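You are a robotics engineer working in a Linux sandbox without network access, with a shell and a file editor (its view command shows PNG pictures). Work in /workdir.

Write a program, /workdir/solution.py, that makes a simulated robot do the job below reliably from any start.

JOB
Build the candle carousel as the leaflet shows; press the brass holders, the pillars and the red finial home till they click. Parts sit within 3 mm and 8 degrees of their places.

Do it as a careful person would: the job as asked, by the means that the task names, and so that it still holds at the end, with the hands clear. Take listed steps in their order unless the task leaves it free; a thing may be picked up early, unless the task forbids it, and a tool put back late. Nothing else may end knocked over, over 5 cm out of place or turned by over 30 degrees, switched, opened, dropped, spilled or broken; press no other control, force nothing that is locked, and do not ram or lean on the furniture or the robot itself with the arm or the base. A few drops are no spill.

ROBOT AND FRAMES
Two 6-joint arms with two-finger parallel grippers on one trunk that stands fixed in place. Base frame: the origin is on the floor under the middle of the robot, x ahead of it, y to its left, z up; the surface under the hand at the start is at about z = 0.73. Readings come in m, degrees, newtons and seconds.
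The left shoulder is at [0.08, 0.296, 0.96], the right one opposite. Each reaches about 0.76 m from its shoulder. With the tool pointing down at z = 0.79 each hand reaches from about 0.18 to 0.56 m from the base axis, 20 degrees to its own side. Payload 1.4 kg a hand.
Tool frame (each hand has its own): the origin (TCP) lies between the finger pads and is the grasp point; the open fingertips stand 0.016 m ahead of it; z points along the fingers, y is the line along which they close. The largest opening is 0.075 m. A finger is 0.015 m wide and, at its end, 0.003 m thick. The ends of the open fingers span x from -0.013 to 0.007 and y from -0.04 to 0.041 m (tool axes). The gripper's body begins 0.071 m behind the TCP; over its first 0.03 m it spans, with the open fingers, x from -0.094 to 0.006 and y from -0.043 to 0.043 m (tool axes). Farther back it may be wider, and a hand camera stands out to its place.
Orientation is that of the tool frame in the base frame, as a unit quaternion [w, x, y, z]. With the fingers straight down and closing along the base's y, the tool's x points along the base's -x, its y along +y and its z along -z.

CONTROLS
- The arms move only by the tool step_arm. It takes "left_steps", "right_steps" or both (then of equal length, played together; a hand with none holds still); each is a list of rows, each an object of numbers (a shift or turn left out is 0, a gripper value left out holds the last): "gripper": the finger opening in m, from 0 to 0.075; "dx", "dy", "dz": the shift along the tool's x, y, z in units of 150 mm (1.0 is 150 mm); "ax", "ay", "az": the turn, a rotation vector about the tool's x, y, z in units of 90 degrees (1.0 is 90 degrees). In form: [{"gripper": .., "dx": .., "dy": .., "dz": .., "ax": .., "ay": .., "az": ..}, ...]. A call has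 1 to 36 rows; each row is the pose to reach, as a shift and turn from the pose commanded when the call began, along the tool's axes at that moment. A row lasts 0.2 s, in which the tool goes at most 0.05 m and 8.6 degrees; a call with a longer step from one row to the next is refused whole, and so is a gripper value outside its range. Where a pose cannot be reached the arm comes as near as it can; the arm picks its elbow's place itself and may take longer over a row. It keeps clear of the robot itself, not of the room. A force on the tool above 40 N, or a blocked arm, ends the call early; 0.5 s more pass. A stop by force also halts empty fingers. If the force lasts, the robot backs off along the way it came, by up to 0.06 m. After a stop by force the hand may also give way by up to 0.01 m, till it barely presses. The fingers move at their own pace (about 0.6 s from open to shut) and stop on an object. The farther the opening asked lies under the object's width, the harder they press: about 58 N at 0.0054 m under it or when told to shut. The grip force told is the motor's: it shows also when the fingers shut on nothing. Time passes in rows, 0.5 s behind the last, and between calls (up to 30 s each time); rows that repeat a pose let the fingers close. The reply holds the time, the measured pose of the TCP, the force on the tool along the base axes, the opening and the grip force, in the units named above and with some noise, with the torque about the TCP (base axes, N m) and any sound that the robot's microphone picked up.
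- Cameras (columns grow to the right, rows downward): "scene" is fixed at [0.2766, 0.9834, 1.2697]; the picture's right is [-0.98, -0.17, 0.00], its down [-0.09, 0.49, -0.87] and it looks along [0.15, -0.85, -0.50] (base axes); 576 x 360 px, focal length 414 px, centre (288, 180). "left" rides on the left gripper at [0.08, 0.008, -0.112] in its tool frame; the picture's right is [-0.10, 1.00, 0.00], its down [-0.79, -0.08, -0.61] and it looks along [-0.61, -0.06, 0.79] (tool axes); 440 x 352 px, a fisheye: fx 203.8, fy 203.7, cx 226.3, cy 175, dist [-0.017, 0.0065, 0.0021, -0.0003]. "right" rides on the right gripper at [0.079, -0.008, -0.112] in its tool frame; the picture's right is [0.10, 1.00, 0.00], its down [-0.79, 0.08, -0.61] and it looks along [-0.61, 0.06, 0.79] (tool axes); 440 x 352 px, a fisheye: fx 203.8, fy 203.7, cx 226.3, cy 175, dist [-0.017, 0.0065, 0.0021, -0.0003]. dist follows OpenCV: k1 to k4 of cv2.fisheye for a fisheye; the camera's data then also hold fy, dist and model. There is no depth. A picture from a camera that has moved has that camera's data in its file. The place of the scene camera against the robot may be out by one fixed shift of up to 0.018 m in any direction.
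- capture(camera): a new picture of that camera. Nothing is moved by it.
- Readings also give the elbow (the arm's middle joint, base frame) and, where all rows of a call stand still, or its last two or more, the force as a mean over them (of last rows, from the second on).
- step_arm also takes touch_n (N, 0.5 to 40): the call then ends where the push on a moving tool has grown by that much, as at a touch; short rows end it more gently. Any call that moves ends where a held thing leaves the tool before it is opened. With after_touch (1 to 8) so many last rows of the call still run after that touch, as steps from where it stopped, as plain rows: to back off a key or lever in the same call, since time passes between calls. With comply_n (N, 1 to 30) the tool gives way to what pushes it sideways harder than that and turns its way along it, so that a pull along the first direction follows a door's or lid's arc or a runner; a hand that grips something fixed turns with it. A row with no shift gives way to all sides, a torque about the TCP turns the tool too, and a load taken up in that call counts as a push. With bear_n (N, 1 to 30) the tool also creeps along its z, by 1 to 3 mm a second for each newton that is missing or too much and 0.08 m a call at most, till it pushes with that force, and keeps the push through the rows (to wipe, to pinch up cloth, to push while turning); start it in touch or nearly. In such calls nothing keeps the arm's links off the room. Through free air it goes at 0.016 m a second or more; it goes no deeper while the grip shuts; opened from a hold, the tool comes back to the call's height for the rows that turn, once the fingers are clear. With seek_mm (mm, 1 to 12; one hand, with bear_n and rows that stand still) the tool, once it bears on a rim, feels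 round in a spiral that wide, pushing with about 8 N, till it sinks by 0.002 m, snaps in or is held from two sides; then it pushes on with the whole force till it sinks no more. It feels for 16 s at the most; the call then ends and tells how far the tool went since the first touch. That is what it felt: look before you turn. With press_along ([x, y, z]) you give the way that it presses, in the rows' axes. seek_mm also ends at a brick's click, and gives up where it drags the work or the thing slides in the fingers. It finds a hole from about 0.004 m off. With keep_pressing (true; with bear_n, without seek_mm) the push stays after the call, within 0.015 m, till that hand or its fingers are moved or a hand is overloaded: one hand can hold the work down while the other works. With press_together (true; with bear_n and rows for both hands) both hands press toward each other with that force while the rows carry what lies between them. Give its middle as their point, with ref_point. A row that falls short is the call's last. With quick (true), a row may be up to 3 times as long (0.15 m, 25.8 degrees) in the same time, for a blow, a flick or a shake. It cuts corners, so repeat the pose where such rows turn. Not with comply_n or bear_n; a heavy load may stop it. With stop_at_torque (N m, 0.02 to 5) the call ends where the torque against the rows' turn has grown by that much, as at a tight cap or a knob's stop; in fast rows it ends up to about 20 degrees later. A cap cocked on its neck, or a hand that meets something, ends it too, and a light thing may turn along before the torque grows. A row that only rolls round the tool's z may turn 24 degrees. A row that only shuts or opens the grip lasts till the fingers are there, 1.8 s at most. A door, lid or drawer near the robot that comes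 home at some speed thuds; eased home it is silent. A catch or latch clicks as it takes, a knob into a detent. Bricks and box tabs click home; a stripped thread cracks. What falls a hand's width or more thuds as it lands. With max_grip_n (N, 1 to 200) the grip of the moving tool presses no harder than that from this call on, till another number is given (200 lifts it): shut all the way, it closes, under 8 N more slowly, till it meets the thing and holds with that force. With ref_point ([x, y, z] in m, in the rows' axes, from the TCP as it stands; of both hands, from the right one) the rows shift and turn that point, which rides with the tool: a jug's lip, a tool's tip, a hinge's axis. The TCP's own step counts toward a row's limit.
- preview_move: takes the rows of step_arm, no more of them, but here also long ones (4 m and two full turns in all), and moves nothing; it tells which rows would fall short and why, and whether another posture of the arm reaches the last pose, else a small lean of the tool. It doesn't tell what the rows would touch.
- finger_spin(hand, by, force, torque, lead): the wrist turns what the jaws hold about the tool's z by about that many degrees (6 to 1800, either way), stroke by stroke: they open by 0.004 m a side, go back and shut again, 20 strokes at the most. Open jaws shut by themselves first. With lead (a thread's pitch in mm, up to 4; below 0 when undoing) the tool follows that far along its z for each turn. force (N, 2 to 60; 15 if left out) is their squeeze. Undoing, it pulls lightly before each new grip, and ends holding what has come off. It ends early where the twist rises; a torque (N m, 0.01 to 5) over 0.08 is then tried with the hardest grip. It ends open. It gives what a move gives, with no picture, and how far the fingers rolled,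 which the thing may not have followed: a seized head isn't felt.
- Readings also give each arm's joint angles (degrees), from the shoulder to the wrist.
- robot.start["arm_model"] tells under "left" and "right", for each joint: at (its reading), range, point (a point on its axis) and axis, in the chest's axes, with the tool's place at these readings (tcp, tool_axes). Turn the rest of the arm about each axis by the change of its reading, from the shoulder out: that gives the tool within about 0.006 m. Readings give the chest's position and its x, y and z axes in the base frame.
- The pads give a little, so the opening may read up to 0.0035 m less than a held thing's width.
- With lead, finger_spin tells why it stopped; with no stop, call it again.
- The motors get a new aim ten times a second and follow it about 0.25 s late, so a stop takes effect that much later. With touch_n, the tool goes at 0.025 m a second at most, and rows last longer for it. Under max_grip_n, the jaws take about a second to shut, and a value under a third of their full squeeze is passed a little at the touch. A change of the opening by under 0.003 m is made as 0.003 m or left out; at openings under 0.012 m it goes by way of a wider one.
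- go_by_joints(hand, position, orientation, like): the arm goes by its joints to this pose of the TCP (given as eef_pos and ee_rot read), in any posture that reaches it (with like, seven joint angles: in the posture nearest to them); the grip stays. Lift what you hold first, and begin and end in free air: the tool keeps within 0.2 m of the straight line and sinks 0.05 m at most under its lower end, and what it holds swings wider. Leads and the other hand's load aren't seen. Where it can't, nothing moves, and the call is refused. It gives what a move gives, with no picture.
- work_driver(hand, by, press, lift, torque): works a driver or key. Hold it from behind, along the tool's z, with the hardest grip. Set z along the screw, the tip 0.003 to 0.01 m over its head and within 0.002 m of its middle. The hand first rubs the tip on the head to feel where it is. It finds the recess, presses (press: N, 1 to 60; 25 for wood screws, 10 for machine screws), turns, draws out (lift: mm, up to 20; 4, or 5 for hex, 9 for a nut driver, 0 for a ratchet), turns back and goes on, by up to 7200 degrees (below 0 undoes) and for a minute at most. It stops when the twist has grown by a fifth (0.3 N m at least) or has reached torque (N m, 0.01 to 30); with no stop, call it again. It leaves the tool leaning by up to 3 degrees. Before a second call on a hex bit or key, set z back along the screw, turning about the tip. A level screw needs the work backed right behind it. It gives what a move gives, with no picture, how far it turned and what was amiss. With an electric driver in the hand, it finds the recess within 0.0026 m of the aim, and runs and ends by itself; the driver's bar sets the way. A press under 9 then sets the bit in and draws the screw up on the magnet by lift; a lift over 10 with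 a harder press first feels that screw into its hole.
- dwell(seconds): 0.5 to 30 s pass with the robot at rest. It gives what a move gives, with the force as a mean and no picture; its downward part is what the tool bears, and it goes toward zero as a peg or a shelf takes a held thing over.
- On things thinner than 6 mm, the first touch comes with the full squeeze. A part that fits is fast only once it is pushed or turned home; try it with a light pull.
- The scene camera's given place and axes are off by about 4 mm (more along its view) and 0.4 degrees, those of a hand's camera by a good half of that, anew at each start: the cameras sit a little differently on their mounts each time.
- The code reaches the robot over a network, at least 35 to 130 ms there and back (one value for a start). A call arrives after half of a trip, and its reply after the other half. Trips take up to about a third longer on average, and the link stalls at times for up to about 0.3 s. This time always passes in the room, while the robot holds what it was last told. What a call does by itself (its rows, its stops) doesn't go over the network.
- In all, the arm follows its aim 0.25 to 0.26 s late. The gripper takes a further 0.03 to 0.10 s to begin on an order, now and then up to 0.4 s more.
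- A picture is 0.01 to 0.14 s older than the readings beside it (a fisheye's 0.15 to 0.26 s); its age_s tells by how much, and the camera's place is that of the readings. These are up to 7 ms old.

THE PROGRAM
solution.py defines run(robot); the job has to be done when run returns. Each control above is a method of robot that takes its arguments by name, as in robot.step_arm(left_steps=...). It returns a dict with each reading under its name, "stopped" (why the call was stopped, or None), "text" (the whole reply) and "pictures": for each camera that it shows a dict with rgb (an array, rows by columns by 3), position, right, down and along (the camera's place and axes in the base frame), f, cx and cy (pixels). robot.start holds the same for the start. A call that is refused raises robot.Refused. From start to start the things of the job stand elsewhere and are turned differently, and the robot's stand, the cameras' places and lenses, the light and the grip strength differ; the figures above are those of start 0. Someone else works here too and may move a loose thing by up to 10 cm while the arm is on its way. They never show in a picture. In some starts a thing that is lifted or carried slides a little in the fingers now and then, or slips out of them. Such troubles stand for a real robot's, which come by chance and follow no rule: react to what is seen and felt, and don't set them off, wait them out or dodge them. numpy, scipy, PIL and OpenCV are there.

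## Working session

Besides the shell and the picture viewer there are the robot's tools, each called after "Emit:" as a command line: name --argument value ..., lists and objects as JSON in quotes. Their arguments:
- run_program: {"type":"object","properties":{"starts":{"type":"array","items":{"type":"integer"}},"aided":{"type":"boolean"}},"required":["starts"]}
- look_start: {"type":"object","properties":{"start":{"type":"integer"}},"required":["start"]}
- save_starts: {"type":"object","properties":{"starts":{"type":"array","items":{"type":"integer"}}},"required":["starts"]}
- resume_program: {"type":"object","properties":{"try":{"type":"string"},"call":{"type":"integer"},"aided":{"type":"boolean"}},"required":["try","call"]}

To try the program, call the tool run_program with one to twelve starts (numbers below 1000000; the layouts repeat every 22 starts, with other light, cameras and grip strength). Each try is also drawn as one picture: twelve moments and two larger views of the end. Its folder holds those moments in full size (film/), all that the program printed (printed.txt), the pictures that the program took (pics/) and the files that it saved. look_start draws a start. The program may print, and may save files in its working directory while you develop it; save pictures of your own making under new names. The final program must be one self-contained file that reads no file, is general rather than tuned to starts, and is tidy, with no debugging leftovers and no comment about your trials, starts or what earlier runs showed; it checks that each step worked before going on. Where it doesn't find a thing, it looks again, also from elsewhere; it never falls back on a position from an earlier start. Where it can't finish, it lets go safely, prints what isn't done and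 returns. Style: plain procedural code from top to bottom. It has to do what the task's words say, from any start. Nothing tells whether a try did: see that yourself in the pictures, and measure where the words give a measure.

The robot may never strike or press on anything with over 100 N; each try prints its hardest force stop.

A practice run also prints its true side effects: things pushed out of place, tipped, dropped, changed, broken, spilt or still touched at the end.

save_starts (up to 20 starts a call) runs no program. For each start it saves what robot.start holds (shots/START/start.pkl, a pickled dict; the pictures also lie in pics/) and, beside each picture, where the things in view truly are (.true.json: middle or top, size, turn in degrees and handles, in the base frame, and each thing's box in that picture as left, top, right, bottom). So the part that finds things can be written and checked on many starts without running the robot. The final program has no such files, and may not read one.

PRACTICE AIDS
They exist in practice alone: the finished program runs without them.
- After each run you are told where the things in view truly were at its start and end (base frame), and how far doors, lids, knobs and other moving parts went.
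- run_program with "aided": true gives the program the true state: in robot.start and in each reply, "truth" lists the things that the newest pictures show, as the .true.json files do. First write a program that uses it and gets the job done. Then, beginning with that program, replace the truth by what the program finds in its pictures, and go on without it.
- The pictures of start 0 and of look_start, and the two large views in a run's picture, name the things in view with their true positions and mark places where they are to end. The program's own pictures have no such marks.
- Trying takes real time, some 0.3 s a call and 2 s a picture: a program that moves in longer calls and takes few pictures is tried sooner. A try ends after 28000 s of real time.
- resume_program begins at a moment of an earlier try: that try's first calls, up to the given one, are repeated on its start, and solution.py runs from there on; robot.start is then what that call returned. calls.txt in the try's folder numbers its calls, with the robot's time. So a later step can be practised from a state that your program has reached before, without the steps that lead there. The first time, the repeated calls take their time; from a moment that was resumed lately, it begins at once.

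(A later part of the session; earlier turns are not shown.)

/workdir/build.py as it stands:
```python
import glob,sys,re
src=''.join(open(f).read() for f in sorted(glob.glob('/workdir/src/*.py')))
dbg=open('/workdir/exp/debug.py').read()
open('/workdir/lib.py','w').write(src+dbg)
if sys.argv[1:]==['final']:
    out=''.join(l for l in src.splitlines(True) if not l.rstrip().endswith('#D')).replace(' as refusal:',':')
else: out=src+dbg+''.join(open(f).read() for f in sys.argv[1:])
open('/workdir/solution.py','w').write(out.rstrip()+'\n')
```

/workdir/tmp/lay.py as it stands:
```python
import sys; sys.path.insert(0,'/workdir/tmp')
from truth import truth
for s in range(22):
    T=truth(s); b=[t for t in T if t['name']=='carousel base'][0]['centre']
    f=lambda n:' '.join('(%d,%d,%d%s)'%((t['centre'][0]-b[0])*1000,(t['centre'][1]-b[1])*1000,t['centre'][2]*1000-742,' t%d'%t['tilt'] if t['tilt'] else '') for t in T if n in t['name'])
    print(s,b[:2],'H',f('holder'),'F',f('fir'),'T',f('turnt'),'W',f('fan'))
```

```bash
cd /workdir && cat src/85_handle.py src/87_turn.py src/90_run.py exp/debug.py exp/full.py exp/steps.py
```

```text
# ---------------------------------------------------------------- taking a part and laying it down

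def opening_for(name):
    return GRIPS[WORLD[name]['kind']][1] / 1000


def holding(hand, name):
    width = GRIPS[WORLD[name]['kind']][0] / 1000
    return max(width - .005, .002) < ARM[hand]['opening'] < width + .011


def raised(T, height):
    return pose(UP * height) @ T


def in_grip(hand, name, shift, rotation):
    """The covariance of a held part's pose: it slides along the pads, and turns most easily about the line between them."""
    T, arm = where(hand), np.eye(6)
    arm[:3, 3:] = np.cross(np.eye(3), where(name)[:3, 3] - apply(T, PAD)).T
    A = arm @ block_diag(T[:3, :3], T[:3, :3])
    return A @ spread((shift, .7, shift), (rotation, 2 * rotation, rotation)) @ A.T


def standoff(hand, name, T):
    """The pose from which the open hand goes straight to the tool pose T."""
    options = np.array([backed(T, distance) for distance in (.045, .055, .07, .085, .1)])
    Q = inverse(hand, options)
    gap = room(hand, Q, hand_balls(opening_for(name)), obstacles(hand, other_arm=False))
    return options[np.argmax(np.minimum(gap, .012) - (leeway(Q) < 1) - 1e-4 * np.arange(len(Q)))]


def let_go(robot, hand, name, parent):
    """Opens the fingers and draws them back; the part now rides on its new parent."""
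    grip(robot, hand, opening_for(name))
    add(name, where(name), parent)
    glide(robot, hand, standoff(hand, name, where(hand)), .014)


def lose(robot, name):
    """Forgets where a part was, and looks for it."""
    near = middle(name)
    say('LOST', name, rel(name))  #D
    del WORLD[name]
    for hand in SIDE:
        if where(hand)[2, 3] < MAT + .12 and room(hand, ARM[hand]['true'][None], own_balls(hand), obstacles(hand))[0] < .02:
            glide(robot, hand, backed(where(hand), .04), .014)
    return survey(robot, near=near)


def take(robot, name, seats, detour):
    """Picks up a loose part; returns the hand that has it, or None."""
    thing, hand, T = WORLD[name], None, None
    for attempt in range(4):
        before = hand, T
        cost, hand, T = plan(name, seats, detour)
        say('  plan', name, rel(name), 'cost %.1f' % cost, hand, '' if hand is None else lean_of(inv(where(name)) @ T))  #D
        if hand is None:
            return None
        if attempt and hand == before[0]:
            kept = where(name) @ likes(thing['kind']) @ hold
            kept = kept[np.argmin(angle(kept[:, :3, 1], before[1][:3, 1]) + angle(kept[:, :3, 2], before[1][:3, 2]))]
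            if strain(hand, name, kept, .04) + choose(hand, name, hold[None], seats, detour)[0][0] < cost + .5:
                T = kept
            if norm(change(before[1], T) * [1, 1, 1, .08, .08, .08]) < .022:
                break
        hold = inv(where(name)) @ T
        park(robot, OTHER[hand])
        if not go(robot, hand, standoff(hand, name, T), opening_for(name)):
            thing['tried'] = thing.get('tried', []) + [T]
            hand = None
        elif not still_there(name, look(robot, hand, bare=True)):
            lose(robot, name)
            return None
    if hand is None:
        return None
    thing['tried'] = thing.get('tried', []) + [T]
    hold = inv(where(name)) @ T
    if norm(change(where(hand), standoff(hand, name, T)) * [1, 1, 1, .08, .08, .08]) > .006:
        glide(robot, hand, standoff(hand, name, T), .014)
    glide(robot, hand, backed(T, .002))
    view, start = look(robot, hand), where(name)
    share = fit({name: spread((1.5, 1.5, .7), 1.5)}, [view] + thing['views'][:1])
    total, area = cover(name, [view], [evidence(view, (name,))])
    say('  at', name, 'share %.2f cover %.2f' % (share, total / (area + 30)), mm(change(start, where(name))).round(1), 'miss', (apply(inv(T), apply(where(hand), PAD)) - PAD) * 1000)  #D
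    if area > 60 and total < 0 and share < .3:
        lose(robot, name)
        return None
    T = where(name) @ hold
    settle(robot, hand, PAD, apply(T, PAD), np.full(3, .0016), 3)
    grip(robot, hand, 0)
    if not holding(hand, name):
        say('  MISSED', name, ARM[hand]['opening'])  #D
        grip(robot, hand, opening_for(name))
        lose(robot, name)
        return None
    G = inv(where(hand)) @ where(name)
    G[1, 3] -= apply(G, apply(hold, PAD))[1]
    add(name, where(hand) @ G, hand)
    thing.update(views=[], tried=[])
    glide(robot, hand, raised(where(hand), .04))
    view = look(robot, hand)
    share = fit({name: in_grip(hand, name, 2.5, 4)}, [view], wide=True) if holding(hand, name) else 0
    say('  held', name, 'opening %.1f share %.2f' % (ARM[hand]['opening'] * 1000, share), 'moved', mm(change(G, thing['T'])).round(1), lean_of(inv(thing['T'])))  #D
    rekeep(1)  #D
    return hand


def lay_down(robot, hand, name, goal):
    """Puts the part down at a rest on the mat."""
    if not go(robot, hand, raised(goal @ inv(WORLD[name]['T']), .025)):
        return False
    look(robot, hand)
    if holding(hand, name):
        glide(robot, hand, raised(goal @ inv(WORLD[name]['T']), .001), .005)
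        low = resting(WORLD[name]['kind'], where(name)[:3, :3]) + MAT
        settle(robot, hand, WORLD[name]['T'][:3, 3], np.r_[where(name)[:2, 3], low + .0005], np.array([.01, .01, .001]), 2)
        let_go(robot, hand, name, None)
        say('  laid', name, rel(name))  #D
        if not still_there(name, look(robot, hand)):
            lose(robot, name)
    return True


# ---------------------------------------------------------------- seating a part

SNAPS = ('holder', 'pillar', 'finial')
FLEX = np.array([900, 600, 900, 300, 300, 300])


def seat_pose(seat):
    parent, place = seat
    return where(parent) @ pose(np.array(place) / 1000)


def offset(name, seat):
    return apply(inv(seat_pose(seat)), where(name)[:3, 3])


def measure(robot, hand, name, seat, touched=False):
    """Measures the held part and its seat with both cameras; returns the share of the part's edges that were found."""
    views = [look(robot, h, touched=touched) for h in (hand, OTHER[hand])]
    free = {name: in_grip(hand, name, 1.5, 2.5)}
    if seat[0] == 'turntable' or WORLD[name]['kind'] == 'crossbar':
        if WORLD[name]['kind'] == 'fir':
            face_holes('turntable', views, 30)
        free['turntable'] = spread((.3, .3, .1), (.8, .8, 3))
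    free.update({view['hand']: view['cov'] + spread(.3, .1) for view in views})
    share = fit(free, views, wide=touched)
    rekeep(2)  #D
    say('   measure %.2f' % share, 'off', (offset(name, seat) * 1000).round(1), 'tilt', D((inv(seat_pose(seat)) @ where(name))[:2, 2]).round(1), 'F', ARM[hand]['force'].round(0), 'TT', D(where('turntable')[:2, 2]).round(1) if 'turntable' in free else '')  #D
    return share


def squared(name, seat, height):
    """The held part's pose when it is set square above its seat."""
    T, R = seat_pose(seat), where(name)[:3, :3]
    if WORLD[name]['kind'] == 'crossbar':
        R = where('base')[:3, :3] @ spin(2, np.pi * (R[:, 1] @ where('base')[:3, 1] < 0))[:3, :3]
    else:
        R = aligned(R[:, 2], T[:3, 2]) @ R
    return pose(apply(T, UP * height), R)


def aim(robot, hand, name, seat, entry, aside):
    """Sets the part just above where it enters, such that a turn of the shoulder alone lands it there; returns that height."""
    tip = WORLD[name]['T'][:3, 3]
    arc = jacobian(hand, ARM[hand]['true'], where(name)[:3, 3])[:3, 1]
    for _ in range(2):
        height = np.clip(offset(name, seat)[2] - entry, .001, .005)
        settle(robot, hand, tip, apply(seat_pose(seat), UP * entry) + aside + arc * height / arc[2], np.array([.0004, .0004, .002]), 3)
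    height = offset(name, seat)[2] - entry
    say('   aimed', ((where(name)[:3, 3] - arc * height / arc[2] - apply(seat_pose(seat), UP * entry)) * 1000)[:2].round(1), 'from %.1f' % (height * 1000))  #D
    return height


def push(robot, hand, name, drop, depth, forces, count):
    """Lands the part from the height `drop`, then pushes it down by `depth` with a growing force while the wrist wobbles."""
    arm, shoulder_only = ARM[hand], np.eye(6)[1]
    J = jacobian(hand, arm['true'], where(name)[:3, 3])
    start = arm['q'] + arm['sag'] + shoulder_only * arm['lag']
    land, J = -shoulder_only * drop / J[2, 1], J[:3]
    Q = [start + land * f for f in np.linspace(0, 1, 5)] if drop > 0 else []
    if depth > .008:
        sink = inverse(hand, raised(where(hand), -depth)) - arm['true']
        start = start + (1 - shoulder_only) * arm['lag'] * np.clip(sink / np.radians(1), -1, 1)
    else:
        ease_of = np.diag([.01, 1, .05, 1, 1, .05])
        sink = ease_of @ J.T @ np.linalg.solve(J @ ease_of @ J.T + 1e-4 * np.eye(3), -UP * depth)
    for i, (f, force) in enumerate(zip(np.linspace(0, 1, count), np.linspace(*forces, count))):
        swing = (1.6 * arm['lag'] + .2 * min(force, 10) * norm(J.T) / STIFFNESS) * (i < count - 1)
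        wobble = swing * [0, 0, 0, np.cos(i * np.pi / 2), np.sin(i * np.pi / 2), 0]
        Q.append(start + land + sink * f - force * J[2] * (1 / STIFFNESS + 1 / FLEX) + wobble)
    reply = command(robot, hand, np.array(Q))
    say('   pushed %.0f N' % forces[1], 'reads', (offset_now(name) * 1000).round(1), 'F', arm['force'].round(0))  #D
    relax(robot, hand)
    return reply


def relax(robot, hand):
    """Takes the load off the arm where it is."""
    arm = ARM[hand]
    command(robot, hand, np.linspace(arm['aim'], arm['q'] + arm['sag'] - .5 * np.eye(6)[1] * arm['lag'], 4)[1:])


def enter(robot, hand, name, seat, entry):
    """Gets the part past the height at which it meets the rim of its seat; tells whether it did."""
    for attempt in range(7):
        depth = entry - offset(name, seat)[2]
        if depth > .0022 or not holding(hand, name):
            break
        if depth > .0009 and attempt % 2:
            push(robot, hand, name, 0, .003, (3, 8), 12)
        else:
            glide(robot, hand, squared(name, seat, entry + .003) @ inv(WORLD[name]['T']))
            measure(robot, hand, name, seat)
            aside = RNG.standard_normal(3) * [.0007, .0007, 0] * (attempt > 1)
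            push(robot, hand, name, aim(robot, hand, name, seat, entry, aside), .003, (1, 4), 16)
        measure(robot, hand, name, seat, True)
    return holding(hand, name) and entry - offset(name, seat)[2] > .0022


def lower(robot, hand, name, seat, to):
    """Lets an entered part down to a height above its seat, as far as it goes with little force."""
    for _ in range(3):
        height = offset(name, seat)[2]
        if height < to + .0015 or not holding(hand, name):
            return
        push(robot, hand, name, 0, height - to, (1, 3), int(8 + 500 * (height - to)))
        measure(robot, hand, name, seat, True)


def press(robot, hand, name):
    """Presses harder and harder until the part clicks; tells whether it did."""
    for forces in ((2, 9), (6, 15), (10, 21), (14, 27), (18, 32)):
        reply = push(robot, hand, name, 0, .003, forces, 9)
        if 'snap' in reply['text'] or 'click' in reply['text']:
            return True
        if reply['stopped'] or not holding(hand, name):
            break
    return False


def insert(robot, hand, name, seat, goal):
    """Puts the held part into its seat, lets go and checks it."""
    thing, other, kind = WORLD[name], OTHER[hand], WORLD[name]['kind']
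    entry, G = GRIPS[kind][3] / 1000, inv(thing['T'])
    NOW['seat'] = seat  #D
    if not go(robot, hand, raised(goal @ G, entry + .012)):
        return False
    X = apply(seat_pose(seat), np.array([(x, y, entry + z) for x, y in ((.01, 0), (-.01, 0), (0, .01), (0, -.01)) for z in (.002, .012, .03)]))
    watch(robot, other, X, unit(X.mean(0) - (where(hand) @ ARM[hand]['mount'])[:3, 3]), inverse(hand, goal @ G)[None])
    if not holding(hand, name):
        return False
    if kind == 'fir':
        face_holes('turntable', [look(robot, other)], 120)
    measure(robot, hand, name, seat, True)
    stages = [(seat, entry)]
    if kind == 'crossbar':
        stages = [(('turntable', (0, 0, 135 - SPINDLE)), height) for height in (entry, entry - .04)] + [(seat, .014)]
    for (place, height), following in zip(stages, [height + .003 for _, height in stages[1:]] + [0]):
        if not enter(robot, hand, name, place, height):
            glide(robot, hand, raised(where(hand), max(entry + .012 - offset(name, seat)[2], .005)))
            return False
        if kind not in SNAPS:
            lower(robot, hand, name, place, following)
    clicked = kind in SNAPS and press(robot, hand, name)
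    let_go(robot, hand, name, seat[0])
    views = [look(robot, h, touched=True) for h in (hand, other)]
    put(name, squared(name, seat, 0))
    share = fit({name: spread((1, 1, 3), 2)}, views, wide=True)
    rekeep(2)  #D
    say('  SEATED?', name, 'click', clicked, 'share %.2f' % share, 'off', (offset(name, seat) * 1000).round(1), 'tilt', D((inv(seat_pose(seat)) @ where(name))[:2, 2]).round(1))  #D
    thing['seated'] = clicked or (kind not in SNAPS and share > .3 and norm(offset(name, seat)) < .003)
    if thing['seated']:
        thing['seat'] = seat
        if kind in SNAPS:
            put(name, squared(name, seat, 0))
    return True


# ---------------------------------------------------------------- turning the turntable

def azimuth(point):
    """Degrees about the spindle, from the side that faces the robot."""
    x, y = where('turntable')[:2, 3] - point[:2]
    return np.degrees(np.arctan2(y, x))


def strokes(wanted):
    """Ways to turn the turntable by pushing a fir with shut fingers, best first: the hand, its poses and the turn they give."""
    firs = [name for name in WORLD if WORLD[name]['kind'] == 'fir' and WORLD[name]['seated']]
    way, arc, n, found = np.sign(wanted), np.arange(-80, 81, 5), 120, []
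    points = where('turntable')[:3, 3] - .036 * spin(2, np.radians(arc))[:, :3, 0] + UP * .051
    for hand in SIDE:
        R = pointing(np.zeros((n, 3)), RNG.uniform(-40, 40, n), RNG.uniform(30, 65, n)) @ spin(2, np.radians(RNG.uniform(-50, 50, n)))
        T = pose(points)[None] @ R[:, None] @ pose((0, 0, -.011))
        Q = inverse(hand, T)
        gap = room(hand, Q.reshape(-1, 6), hand_balls(0), obstacles(hand, firs, False), .007, .008).reshape(n, -1) * (leeway(Q) > 2)
        for fir in firs:
            behind = way * (azimuth(where(fir)[:3, 3]) - arc)
            for i in range(n):
                free = [j for j in np.argsort(-behind) if 31 - abs(wanted) - 3 < behind[j] < 48]
                free = free[:next((k for k, j in enumerate(free) if gap[i, j] < .004), len(free))]
                if len(free) > 4 and behind[free[0]] > 36:
                    found.append((31 - behind[free[-1]] + 1000 * gap[i, free].min(), hand, T[i, free], way * (31 - behind[free[-1]])))
    return sorted(found, key=lambda item: -item[0])


def bring_hole(robot):
    """Turns the turntable until an empty hole faces the robot."""
    for _ in range(5):
        at = min([azimuth(seat_pose(seat)[:3, 3]) for seat in free_seats('fir')], key=abs)
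        say('  hole at %.0f' % at)  #D
        if abs(at) < 33:
            return
        options = [stroke + (wanted,) for wanted in (-at, np.sign(at) * 360 - at) for stroke in strokes(wanted)[:3] if abs(wanted) < 230]
        for _, hand, T, turned, _ in sorted(options, key=lambda option: abs(option[4] - option[3])):
            park(robot, OTHER[hand])
            if go(robot, hand, backed(T[0], .04), 0):
                look(robot, hand)
                glide(robot, hand, T[0])
                drive(robot, hand, ease(np.vstack([ARM[hand]['true'], inverse(hand, T[1:])]), .003))
                glide(robot, hand, backed(T[-2], .012))
                glide(robot, hand, backed(T[-2], .05), .014, WIDE)
                put('turntable', where('turntable') @ spin(2, np.radians(turned)))
                face_holes('turntable', [look(robot, hand, touched=True)], 360)
                rekeep(1)  #D
                say('  stroke', hand, '%.0f' % turned)  #D
                break
        else:
            return


# ---------------------------------------------------------------- the job

SPINDLE = 7  # mm from the mat to the seated spindle's foot


def free_seats(kind):
    """The seats for this kind of part that are still empty, the farthest from the robot first."""
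    seats = {'holder': [('base', (x, y, 11)) for x, y in HOLDER_HOLES],
             'pillar': [('base', (x, y, 9)) for x, y in PILLAR_HOLES],
             'turntable': [('base', (0, 0, SPINDLE))],
             'fir': [('turntable', (x, y, 27)) for x, y in FIR_HOLES],
             'candle': [('base', (x, y, 23.2)) for x, y in HOLDER_HOLES],
             'crossbar': [('base', (0, 0, 135))],
             'fan': [('turntable', (0, 0, 146))],
             'finial': [('turntable', (0, 0, 177))]}[kind]
    taken = [thing['seat'] for thing in WORLD.values() if thing['seated']]
    return sorted([seat for seat in seats if seat not in taken], key=lambda seat: seat_pose(seat)[0, 3] * (1 if kind == 'fir' else -1))


def carry(robot, hand, name, seat, goals, detour):
    """Brings the held part to its seat, or to a rest from which it can be taken better."""
    for _ in range(3):
        if name not in WORLD or WORLD[name]['parent'] != hand or not holding(hand, name):
            break
        if WORLD[name]['kind'] not in ('crossbar', 'turntable', 'fan'):
            closing = WORLD[name]['T'][1, :2]
            put(name, where(name) @ spin(2, np.arctan2(closing[1], closing[0]) - np.pi / 2))
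        G = inv(WORLD[name]['T'])[None]
        cost, goal, final = choose(hand, name, G, goals, detour)
        if cost[0] > 6:
            cost, goal, final = choose(hand, name, G, goals, detours(name, goals))
        say('  carry', name, 'cost %.1f' % cost[0], 'to seat' if final[0] else 'to rest')  #D
        if not np.isfinite(cost[0]):
            break
        park(robot, OTHER[hand])
        insert(robot, hand, name, seat, goal[0]) if final[0] else lay_down(robot, hand, name, goal[0])
    if name in WORLD and WORLD[name]['parent'] == hand:
        if holding(hand, name):
            return put_away(robot, hand, name)
        lose(robot, name)


def put_away(robot, hand, name):
    """Lays a held part down wherever that is easiest."""
    cost, goals = laying(hand, name, inv(WORLD[name]['T'])[None], free_rests(name))
    park(robot, OTHER[hand])
    return any(lay_down(robot, hand, name, goals[0, i]) for i in np.argsort(cost[0])[:3] if np.isfinite(cost[0, i]))


def build(robot, kind):
    """Seats all parts of a kind; tells whether that is done."""
    for _ in range(4 + 5 * len(free_seats(kind))):
        if not free_seats(kind):
            break
        names = [name for name in PARTS if name.split()[0] == kind and name in WORLD and not WORLD[name]['seated']]
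        if not names:
            survey(robot)
            continue
        if kind == 'fir':
            bring_hole(robot)
        seat = free_seats(kind)[0]
        goals = [seat_pose(seat) @ spin(2, np.radians(a)) for a in ((-15, 0, 15, 30) if kind == 'turntable' else (0,))]
        cost, name = min((plan(name, goals)[0], name) for name in names)
        detour = detours(name, goals) if cost > 2.8 else None
        if detour is not None:
            cost, name = min((plan(name, goals, detour)[0], name) for name in names)
        say(kind.upper(), name, seat, 'cost %.1f' % cost)  #D
        hand = take(robot, name, goals, detour)
        if hand:
            carry(robot, hand, name, seat, goals, detour)
    return not free_seats(kind)


def run(robot):
    wake(robot)
    views = [find_kit(robot, hand) for hand in SIDE]
    if not all(views):
        print('Not done: the kit was not found.')
        return
    survey(robot, views)
    for kind in ('holder', 'pillar', 'turntable', 'fir', 'candle', 'crossbar', 'fan', 'finial'):
        if not build(robot, kind):
            print(f'Not done: the {kind} step and those after it.')
            break
    for hand in SIDE:
        park(robot, hand)


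import pickle,time,os
np.set_printoptions(precision=2,suppress=True,linewidth=200)
D=np.degrees; rad=np.radians
LOG=[]; NOW=dict(t=0,tag='',file=None,quiet=False)
def mm(x): return np.r_[x[:3]*1000,D(x[3:])]
def say(*a):
    if NOW['file']: print('%4.0f/%d'%(NOW['t'],len(LOG)),*a,file=NOW['file'],flush=True)
    elif not NOW['quiet']: print(*a)
def heard(hand,r):
    NOW['t']=r['time']; x=[l for l in r['text'].split('\n') if l.strip() and not l.startswith(('left_','right_','chest','time'))]
    if x or r['stopped']: say('   !!',hand,r['stopped'],x,'F',ARM[hand]['force'])
def keep(view,tag=''):
    slim={n:{k:v for k,v in t.items() if k!='views'}|{'views':[]} for n,t in WORLD.items()}
    LOG.append(dict(tag=tag,view={k:(v.astype(np.uint8) if k=='image' else v) for k,v in view.items() if k!='colours'},world=pickle.loads(pickle.dumps(slim)),arm=pickle.loads(pickle.dumps(ARM))))
    return view
def rekeep(n):
    for l in LOG[-n:]:
        l['world']=pickle.loads(pickle.dumps({n:{k:v for k,v in t.items() if k!='views'}|{'views':[]} for n,t in WORLD.items()}))
        l['view']['T']=where(l['view']['hand'])@ARM[l['view']['hand']]['mount']
def dump(): pickle.dump(LOG,open('log.pkl','wb'))
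_look=look
def look(robot,hand,bare=False,touched=False):
    T0=where(hand); b0=where('base'); v=keep(_look(robot,hand,bare,touched),hand); x=mm(change(T0,where(hand))); b=mm(change(b0,where('base')))[[0,1,5]]
    if v['fit']<.4 or norm(x[:3])>4 or norm(b)>1: say('   look',hand,'fit %.2f'%v['fit'],'innov',x.round(1),'base',b.round(1))
    return v
def rel(name): 
    T=inv(where('kit'))@where(name); return '%s t%.0f h%.0f'%((T[:3,3]*1000).round(),angle(T[:3,2],UP),D(np.arctan2(T[1,2],T[0,2])))
def lean_of(G): return 'lean %.0f/%.0f at %s'%(D(np.arctan2(-G[2,0],-G[2,2])),D(np.arcsin(G[2,1])),(apply(G,PAD)*1000).round())
def offset_now(name): return offset(name,NOW['seat'])
_run=run
def run(robot):
    import traceback
    NOW['file']=open('trace.txt','w'); t=time.time()
    try: _run(robot)
    except Exception: say(traceback.format_exc()); print(traceback.format_exc()[-600:])
    dump(); print('seated',sum(t['seated'] for t in WORLD.values()),'of 17; robot time %.0f'%NOW['t'],'cpu %.0f'%time.process_time())
ONLY=[]
_build=build
def build(robot,kind):
    if kind not in ONLY: return True
    return _build(robot,kind)
```

```bash
cd /workdir && python build.py exp/full.py && python -c "import solution" && python tmp/lay.py | head -30
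```

```text
0 [0.475, 0.17] H (-201,339,1 t42) (-188,76,14) (-184,129,14) F (-176,-398,30) (-176,-135,30) (-20,-192,30) T (43,-449,70 t42) W (44,312,15)
1 [0.525, 0.07] H (-179,195,14) (-121,398,14) (-54,287,14) F (-153,-409,18) (-148,-88,30) (-11,-265,11 t101) T (50,-452,70 t42) W (72,314,15)
2 [0.525, 0.07] H (-217,243,2 t105) (-162,-75,14) (-146,119,14) F (-199,-263,18) (-28,-187,30) (-25,-143,30) T (25,-330,95) W (39,251,15)
3 [0.575, 0.12] H (-182,144,14) (-170,92,14) (-93,429,2 t105) F (-184,-234,30) (-146,28,30) (-101,-162,30) T (25,-329,95) W (35,270,15)
4 [0.425, 0.17] H (-201,212,1 t42) (-176,373,14) (-84,435,2 t107) F (-182,-52,30) (-96,-279,30) (-77,-110,12 t101) T (49,-458,70 t29) W (46,254,15)
5 [0.575, 0.02] H (-179,283,14) (-168,211,14) (-106,236,13 t42) F (-188,-313,30) (-151,-57,30) (-19,-213,13 t90) T (25,-330,95) W (29,324,15)
6 [0.475, 0.07] H (-181,101,14) (-175,397,14) (-95,268,14) F (-197,-267,18) (-189,-96,30) (-19,-247,30) T (25,-330,95) W (86,341,15)
7 [0.425, 0.07] H (-219,386,2 t106) (-160,119,14) (-96,255,14) F (-180,-66,30) (-142,-2,30) (-107,-293,30) T (95,-455,70 t29) W (48,350,15)
8 [0.575, 0.07] H (-163,334,13 t42) (-54,163,14) (-2,195,14) F (-168,-108,30) (-104,-317,30) (-98,-156,30) T (25,-330,95) W (23,327,15)
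9 [0.475, 0.17] H (-217,15,2 t104) (-186,186,14) (-103,340,14) F (-181,-299,30) (-136,-86,30) (-62,-367,30) T (95,-399,93) W (35,270,15)
10 [0.525, 0.02] H (-186,81,14) (-172,207,13 t42) (-99,325,13 t42) F (-184,-365,30) (-179,21,30) (-8,-258,11 t101) T (25,-330,95) W (62,350,15)
11 [0.425, 0.17] H (-184,348,14) (-159,411,1 t42) (-98,353,14) F (-184,-64,30) (-145,99,30) (-42,-229,30) T (84,-408,81) W (35,270,15)
12 [0.525, 0.17] H (-202,332,1 t42) (-107,234,13 t42) (-72,397,14) F (-141,-51,30) (-67,-320,30) (15,-279,30) T (29,-455,70 t42) W (35,270,15)
13 [0.525, 0.07] H (-218,308,2 t104) (-186,64,14) (-170,188,14) F (-182,-142,30) (-98,-275,30) (-35,-141,30) T (25,-330,95) W (44,350,15)
14 [0.525, 0.02] H (-219,166,2 t104) (-162,117,14) (-92,364,14) F (-145,5,30) (-108,-160,30) (-79,-329,30) T (28,-454,70 t42) W (39,315,15)
15 [0.525, 0.12] H (-202,179,1 t42) (-184,399,14) (-165,114,14) F (-178,-136,30) (-25,-231,30) (-12,-188,30) T (39,-408,81) W (30,312,15)
16 [0.475, 0.17] H (-202,201,1 t42) (-137,391,14) (-67,424,2 t105) F (-189,-349,30) (-182,-236,30) (-43,-229,30) T (25,-330,95) W (35,270,15)
17 [0.525, 0.12] H (-173,399,14) (-163,331,13 t42) (-160,70,14) F (-150,-395,30) (-85,-387,30) (-23,-198,30) T (79,-461,70 t29) W (48,345,15)
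18 [0.525, 0.12] H (-224,165,2 t110) (-172,331,14) (-84,227,14) F (-161,-117,30) (-143,-60,30) (-26,-224,30) T (31,-425,70 t42) W (35,270,15)
19 [0.575, 0.02] H (-221,170,2 t107) (-214,325,2 t104) (-165,273,13 t42) F (-185,-83,30) (-161,-8,30) (-97,-198,30) T (93,-405,81) W (35,269,15)
20 [0.525, 0.07] H (-186,291,14) (-165,129,14) (-76,413,1 t42) F (-200,-135,18) (-151,9,30) (-103,-138,30) T (25,-330,95) W (35,270,15)
21 [0.475, 0.07] H (-106,260,13 t42) (-103,337,13 t42) (-53,431,2 t104) F (-185,-89,30) (-176,-396,30) (-152,-37,30) T (63,-448,70 t42) W (35,270,15)
```

View /workdir/start0/pics/000_scene.png

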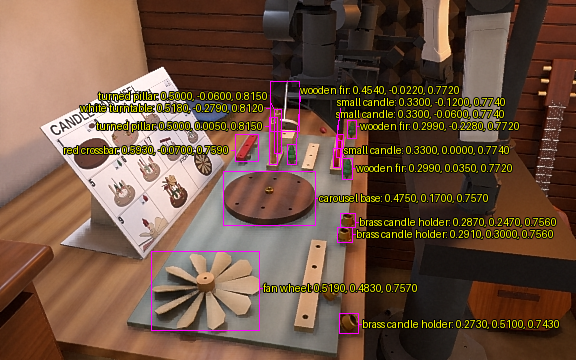

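Emit:
run_program --starts '[6]'

```text
start 6: the program ran to its end; ended at 1501 s after 982 calls; force stops 0; side effects: none; picture: runs/022_start6/film.png
truly, at the start (base frame, m): carousel base middle [0.475, 0.07, 0.757], turned -90.0 degrees; small candle middle [0.33, -0.1, 0.774], turned -90.0 degrees; small candle middle [0.33, -0.16, 0.774], turned -90.0 degrees; small candle middle [0.33, -0.22, 0.774], turned -90.0 degrees; small candle middle [0.33, -0.28, 0.774], turned -90.0 degrees; white turntable middle [0.5, -0.26, 0.837], turned -90.0 degrees; wooden fir middle [0.277, -0.197, 0.76], turned 24.0 degrees; wooden fir middle [0.286, -0.026, 0.772], turned -75.0 degrees; wooden fir middle [0.455, -0.177, 0.772], turned -54.0 degrees; red crossbar middle [0.593, -0.17, 0.759], turned -90.0 degrees; fan wheel middle [0.561, 0.412, 0.757], turned 18.0 degrees; turned pillar middle [0.5, -0.095, 0.815], turned -90.0 degrees; turned pillar middle [0.5, -0.16, 0.815], turned -90.0 degrees; brass candle holder middle [0.294, 0.172, 0.756], turned 8.0 degrees; brass candle holder middle [0.3, 0.467, 0.756], turned -169.0 degrees; brass candle holder middle [0.379, 0.338, 0.756], turned -78.0 degrees
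truly, at the end (base frame, m): carousel base middle [0.475, 0.07, 0.757], turned -90.0 degrees; small candle middle [0.33, -0.1, 0.774], turned -90.0 degrees; small candle middle [0.33, -0.16, 0.774], turned -90.0 degrees; small candle middle [0.33, -0.22, 0.774], turned -90.0 degrees; small candle middle [0.33, -0.28, 0.774], turned -90.0 degrees; white turntable middle [0.499, -0.259, 0.837], turned -87.0 degrees; wooden fir middle [0.277, -0.197, 0.76], turned 24.0 degrees; wooden fir middle [0.286, -0.026, 0.772], turned -75.0 degrees; wooden fir middle [0.455, -0.177, 0.772], turned -54.0 degrees; red crossbar middle [0.593, -0.17, 0.759], turned -90.0 degrees; fan wheel middle [0.561, 0.412, 0.757], turned 18.0 degrees; turned pillar middle [0.474, 0.136, 0.821], turned -116.0 degrees; turned pillar middle [0.475, 0.004, 0.821], turned -61.0 degrees; brass candle holder middle [0.535, 0.132, 0.768], turned -82.0 degrees; brass candle holder middle [0.413, 0.131, 0.767], turned 134.0 degrees; brass candle holder middle [0.414, 0.009, 0.768], turned 133.0 degrees
Not done: the turntable step and those after it.
seated 6 of 17; robot time 1501 cpu 113
```

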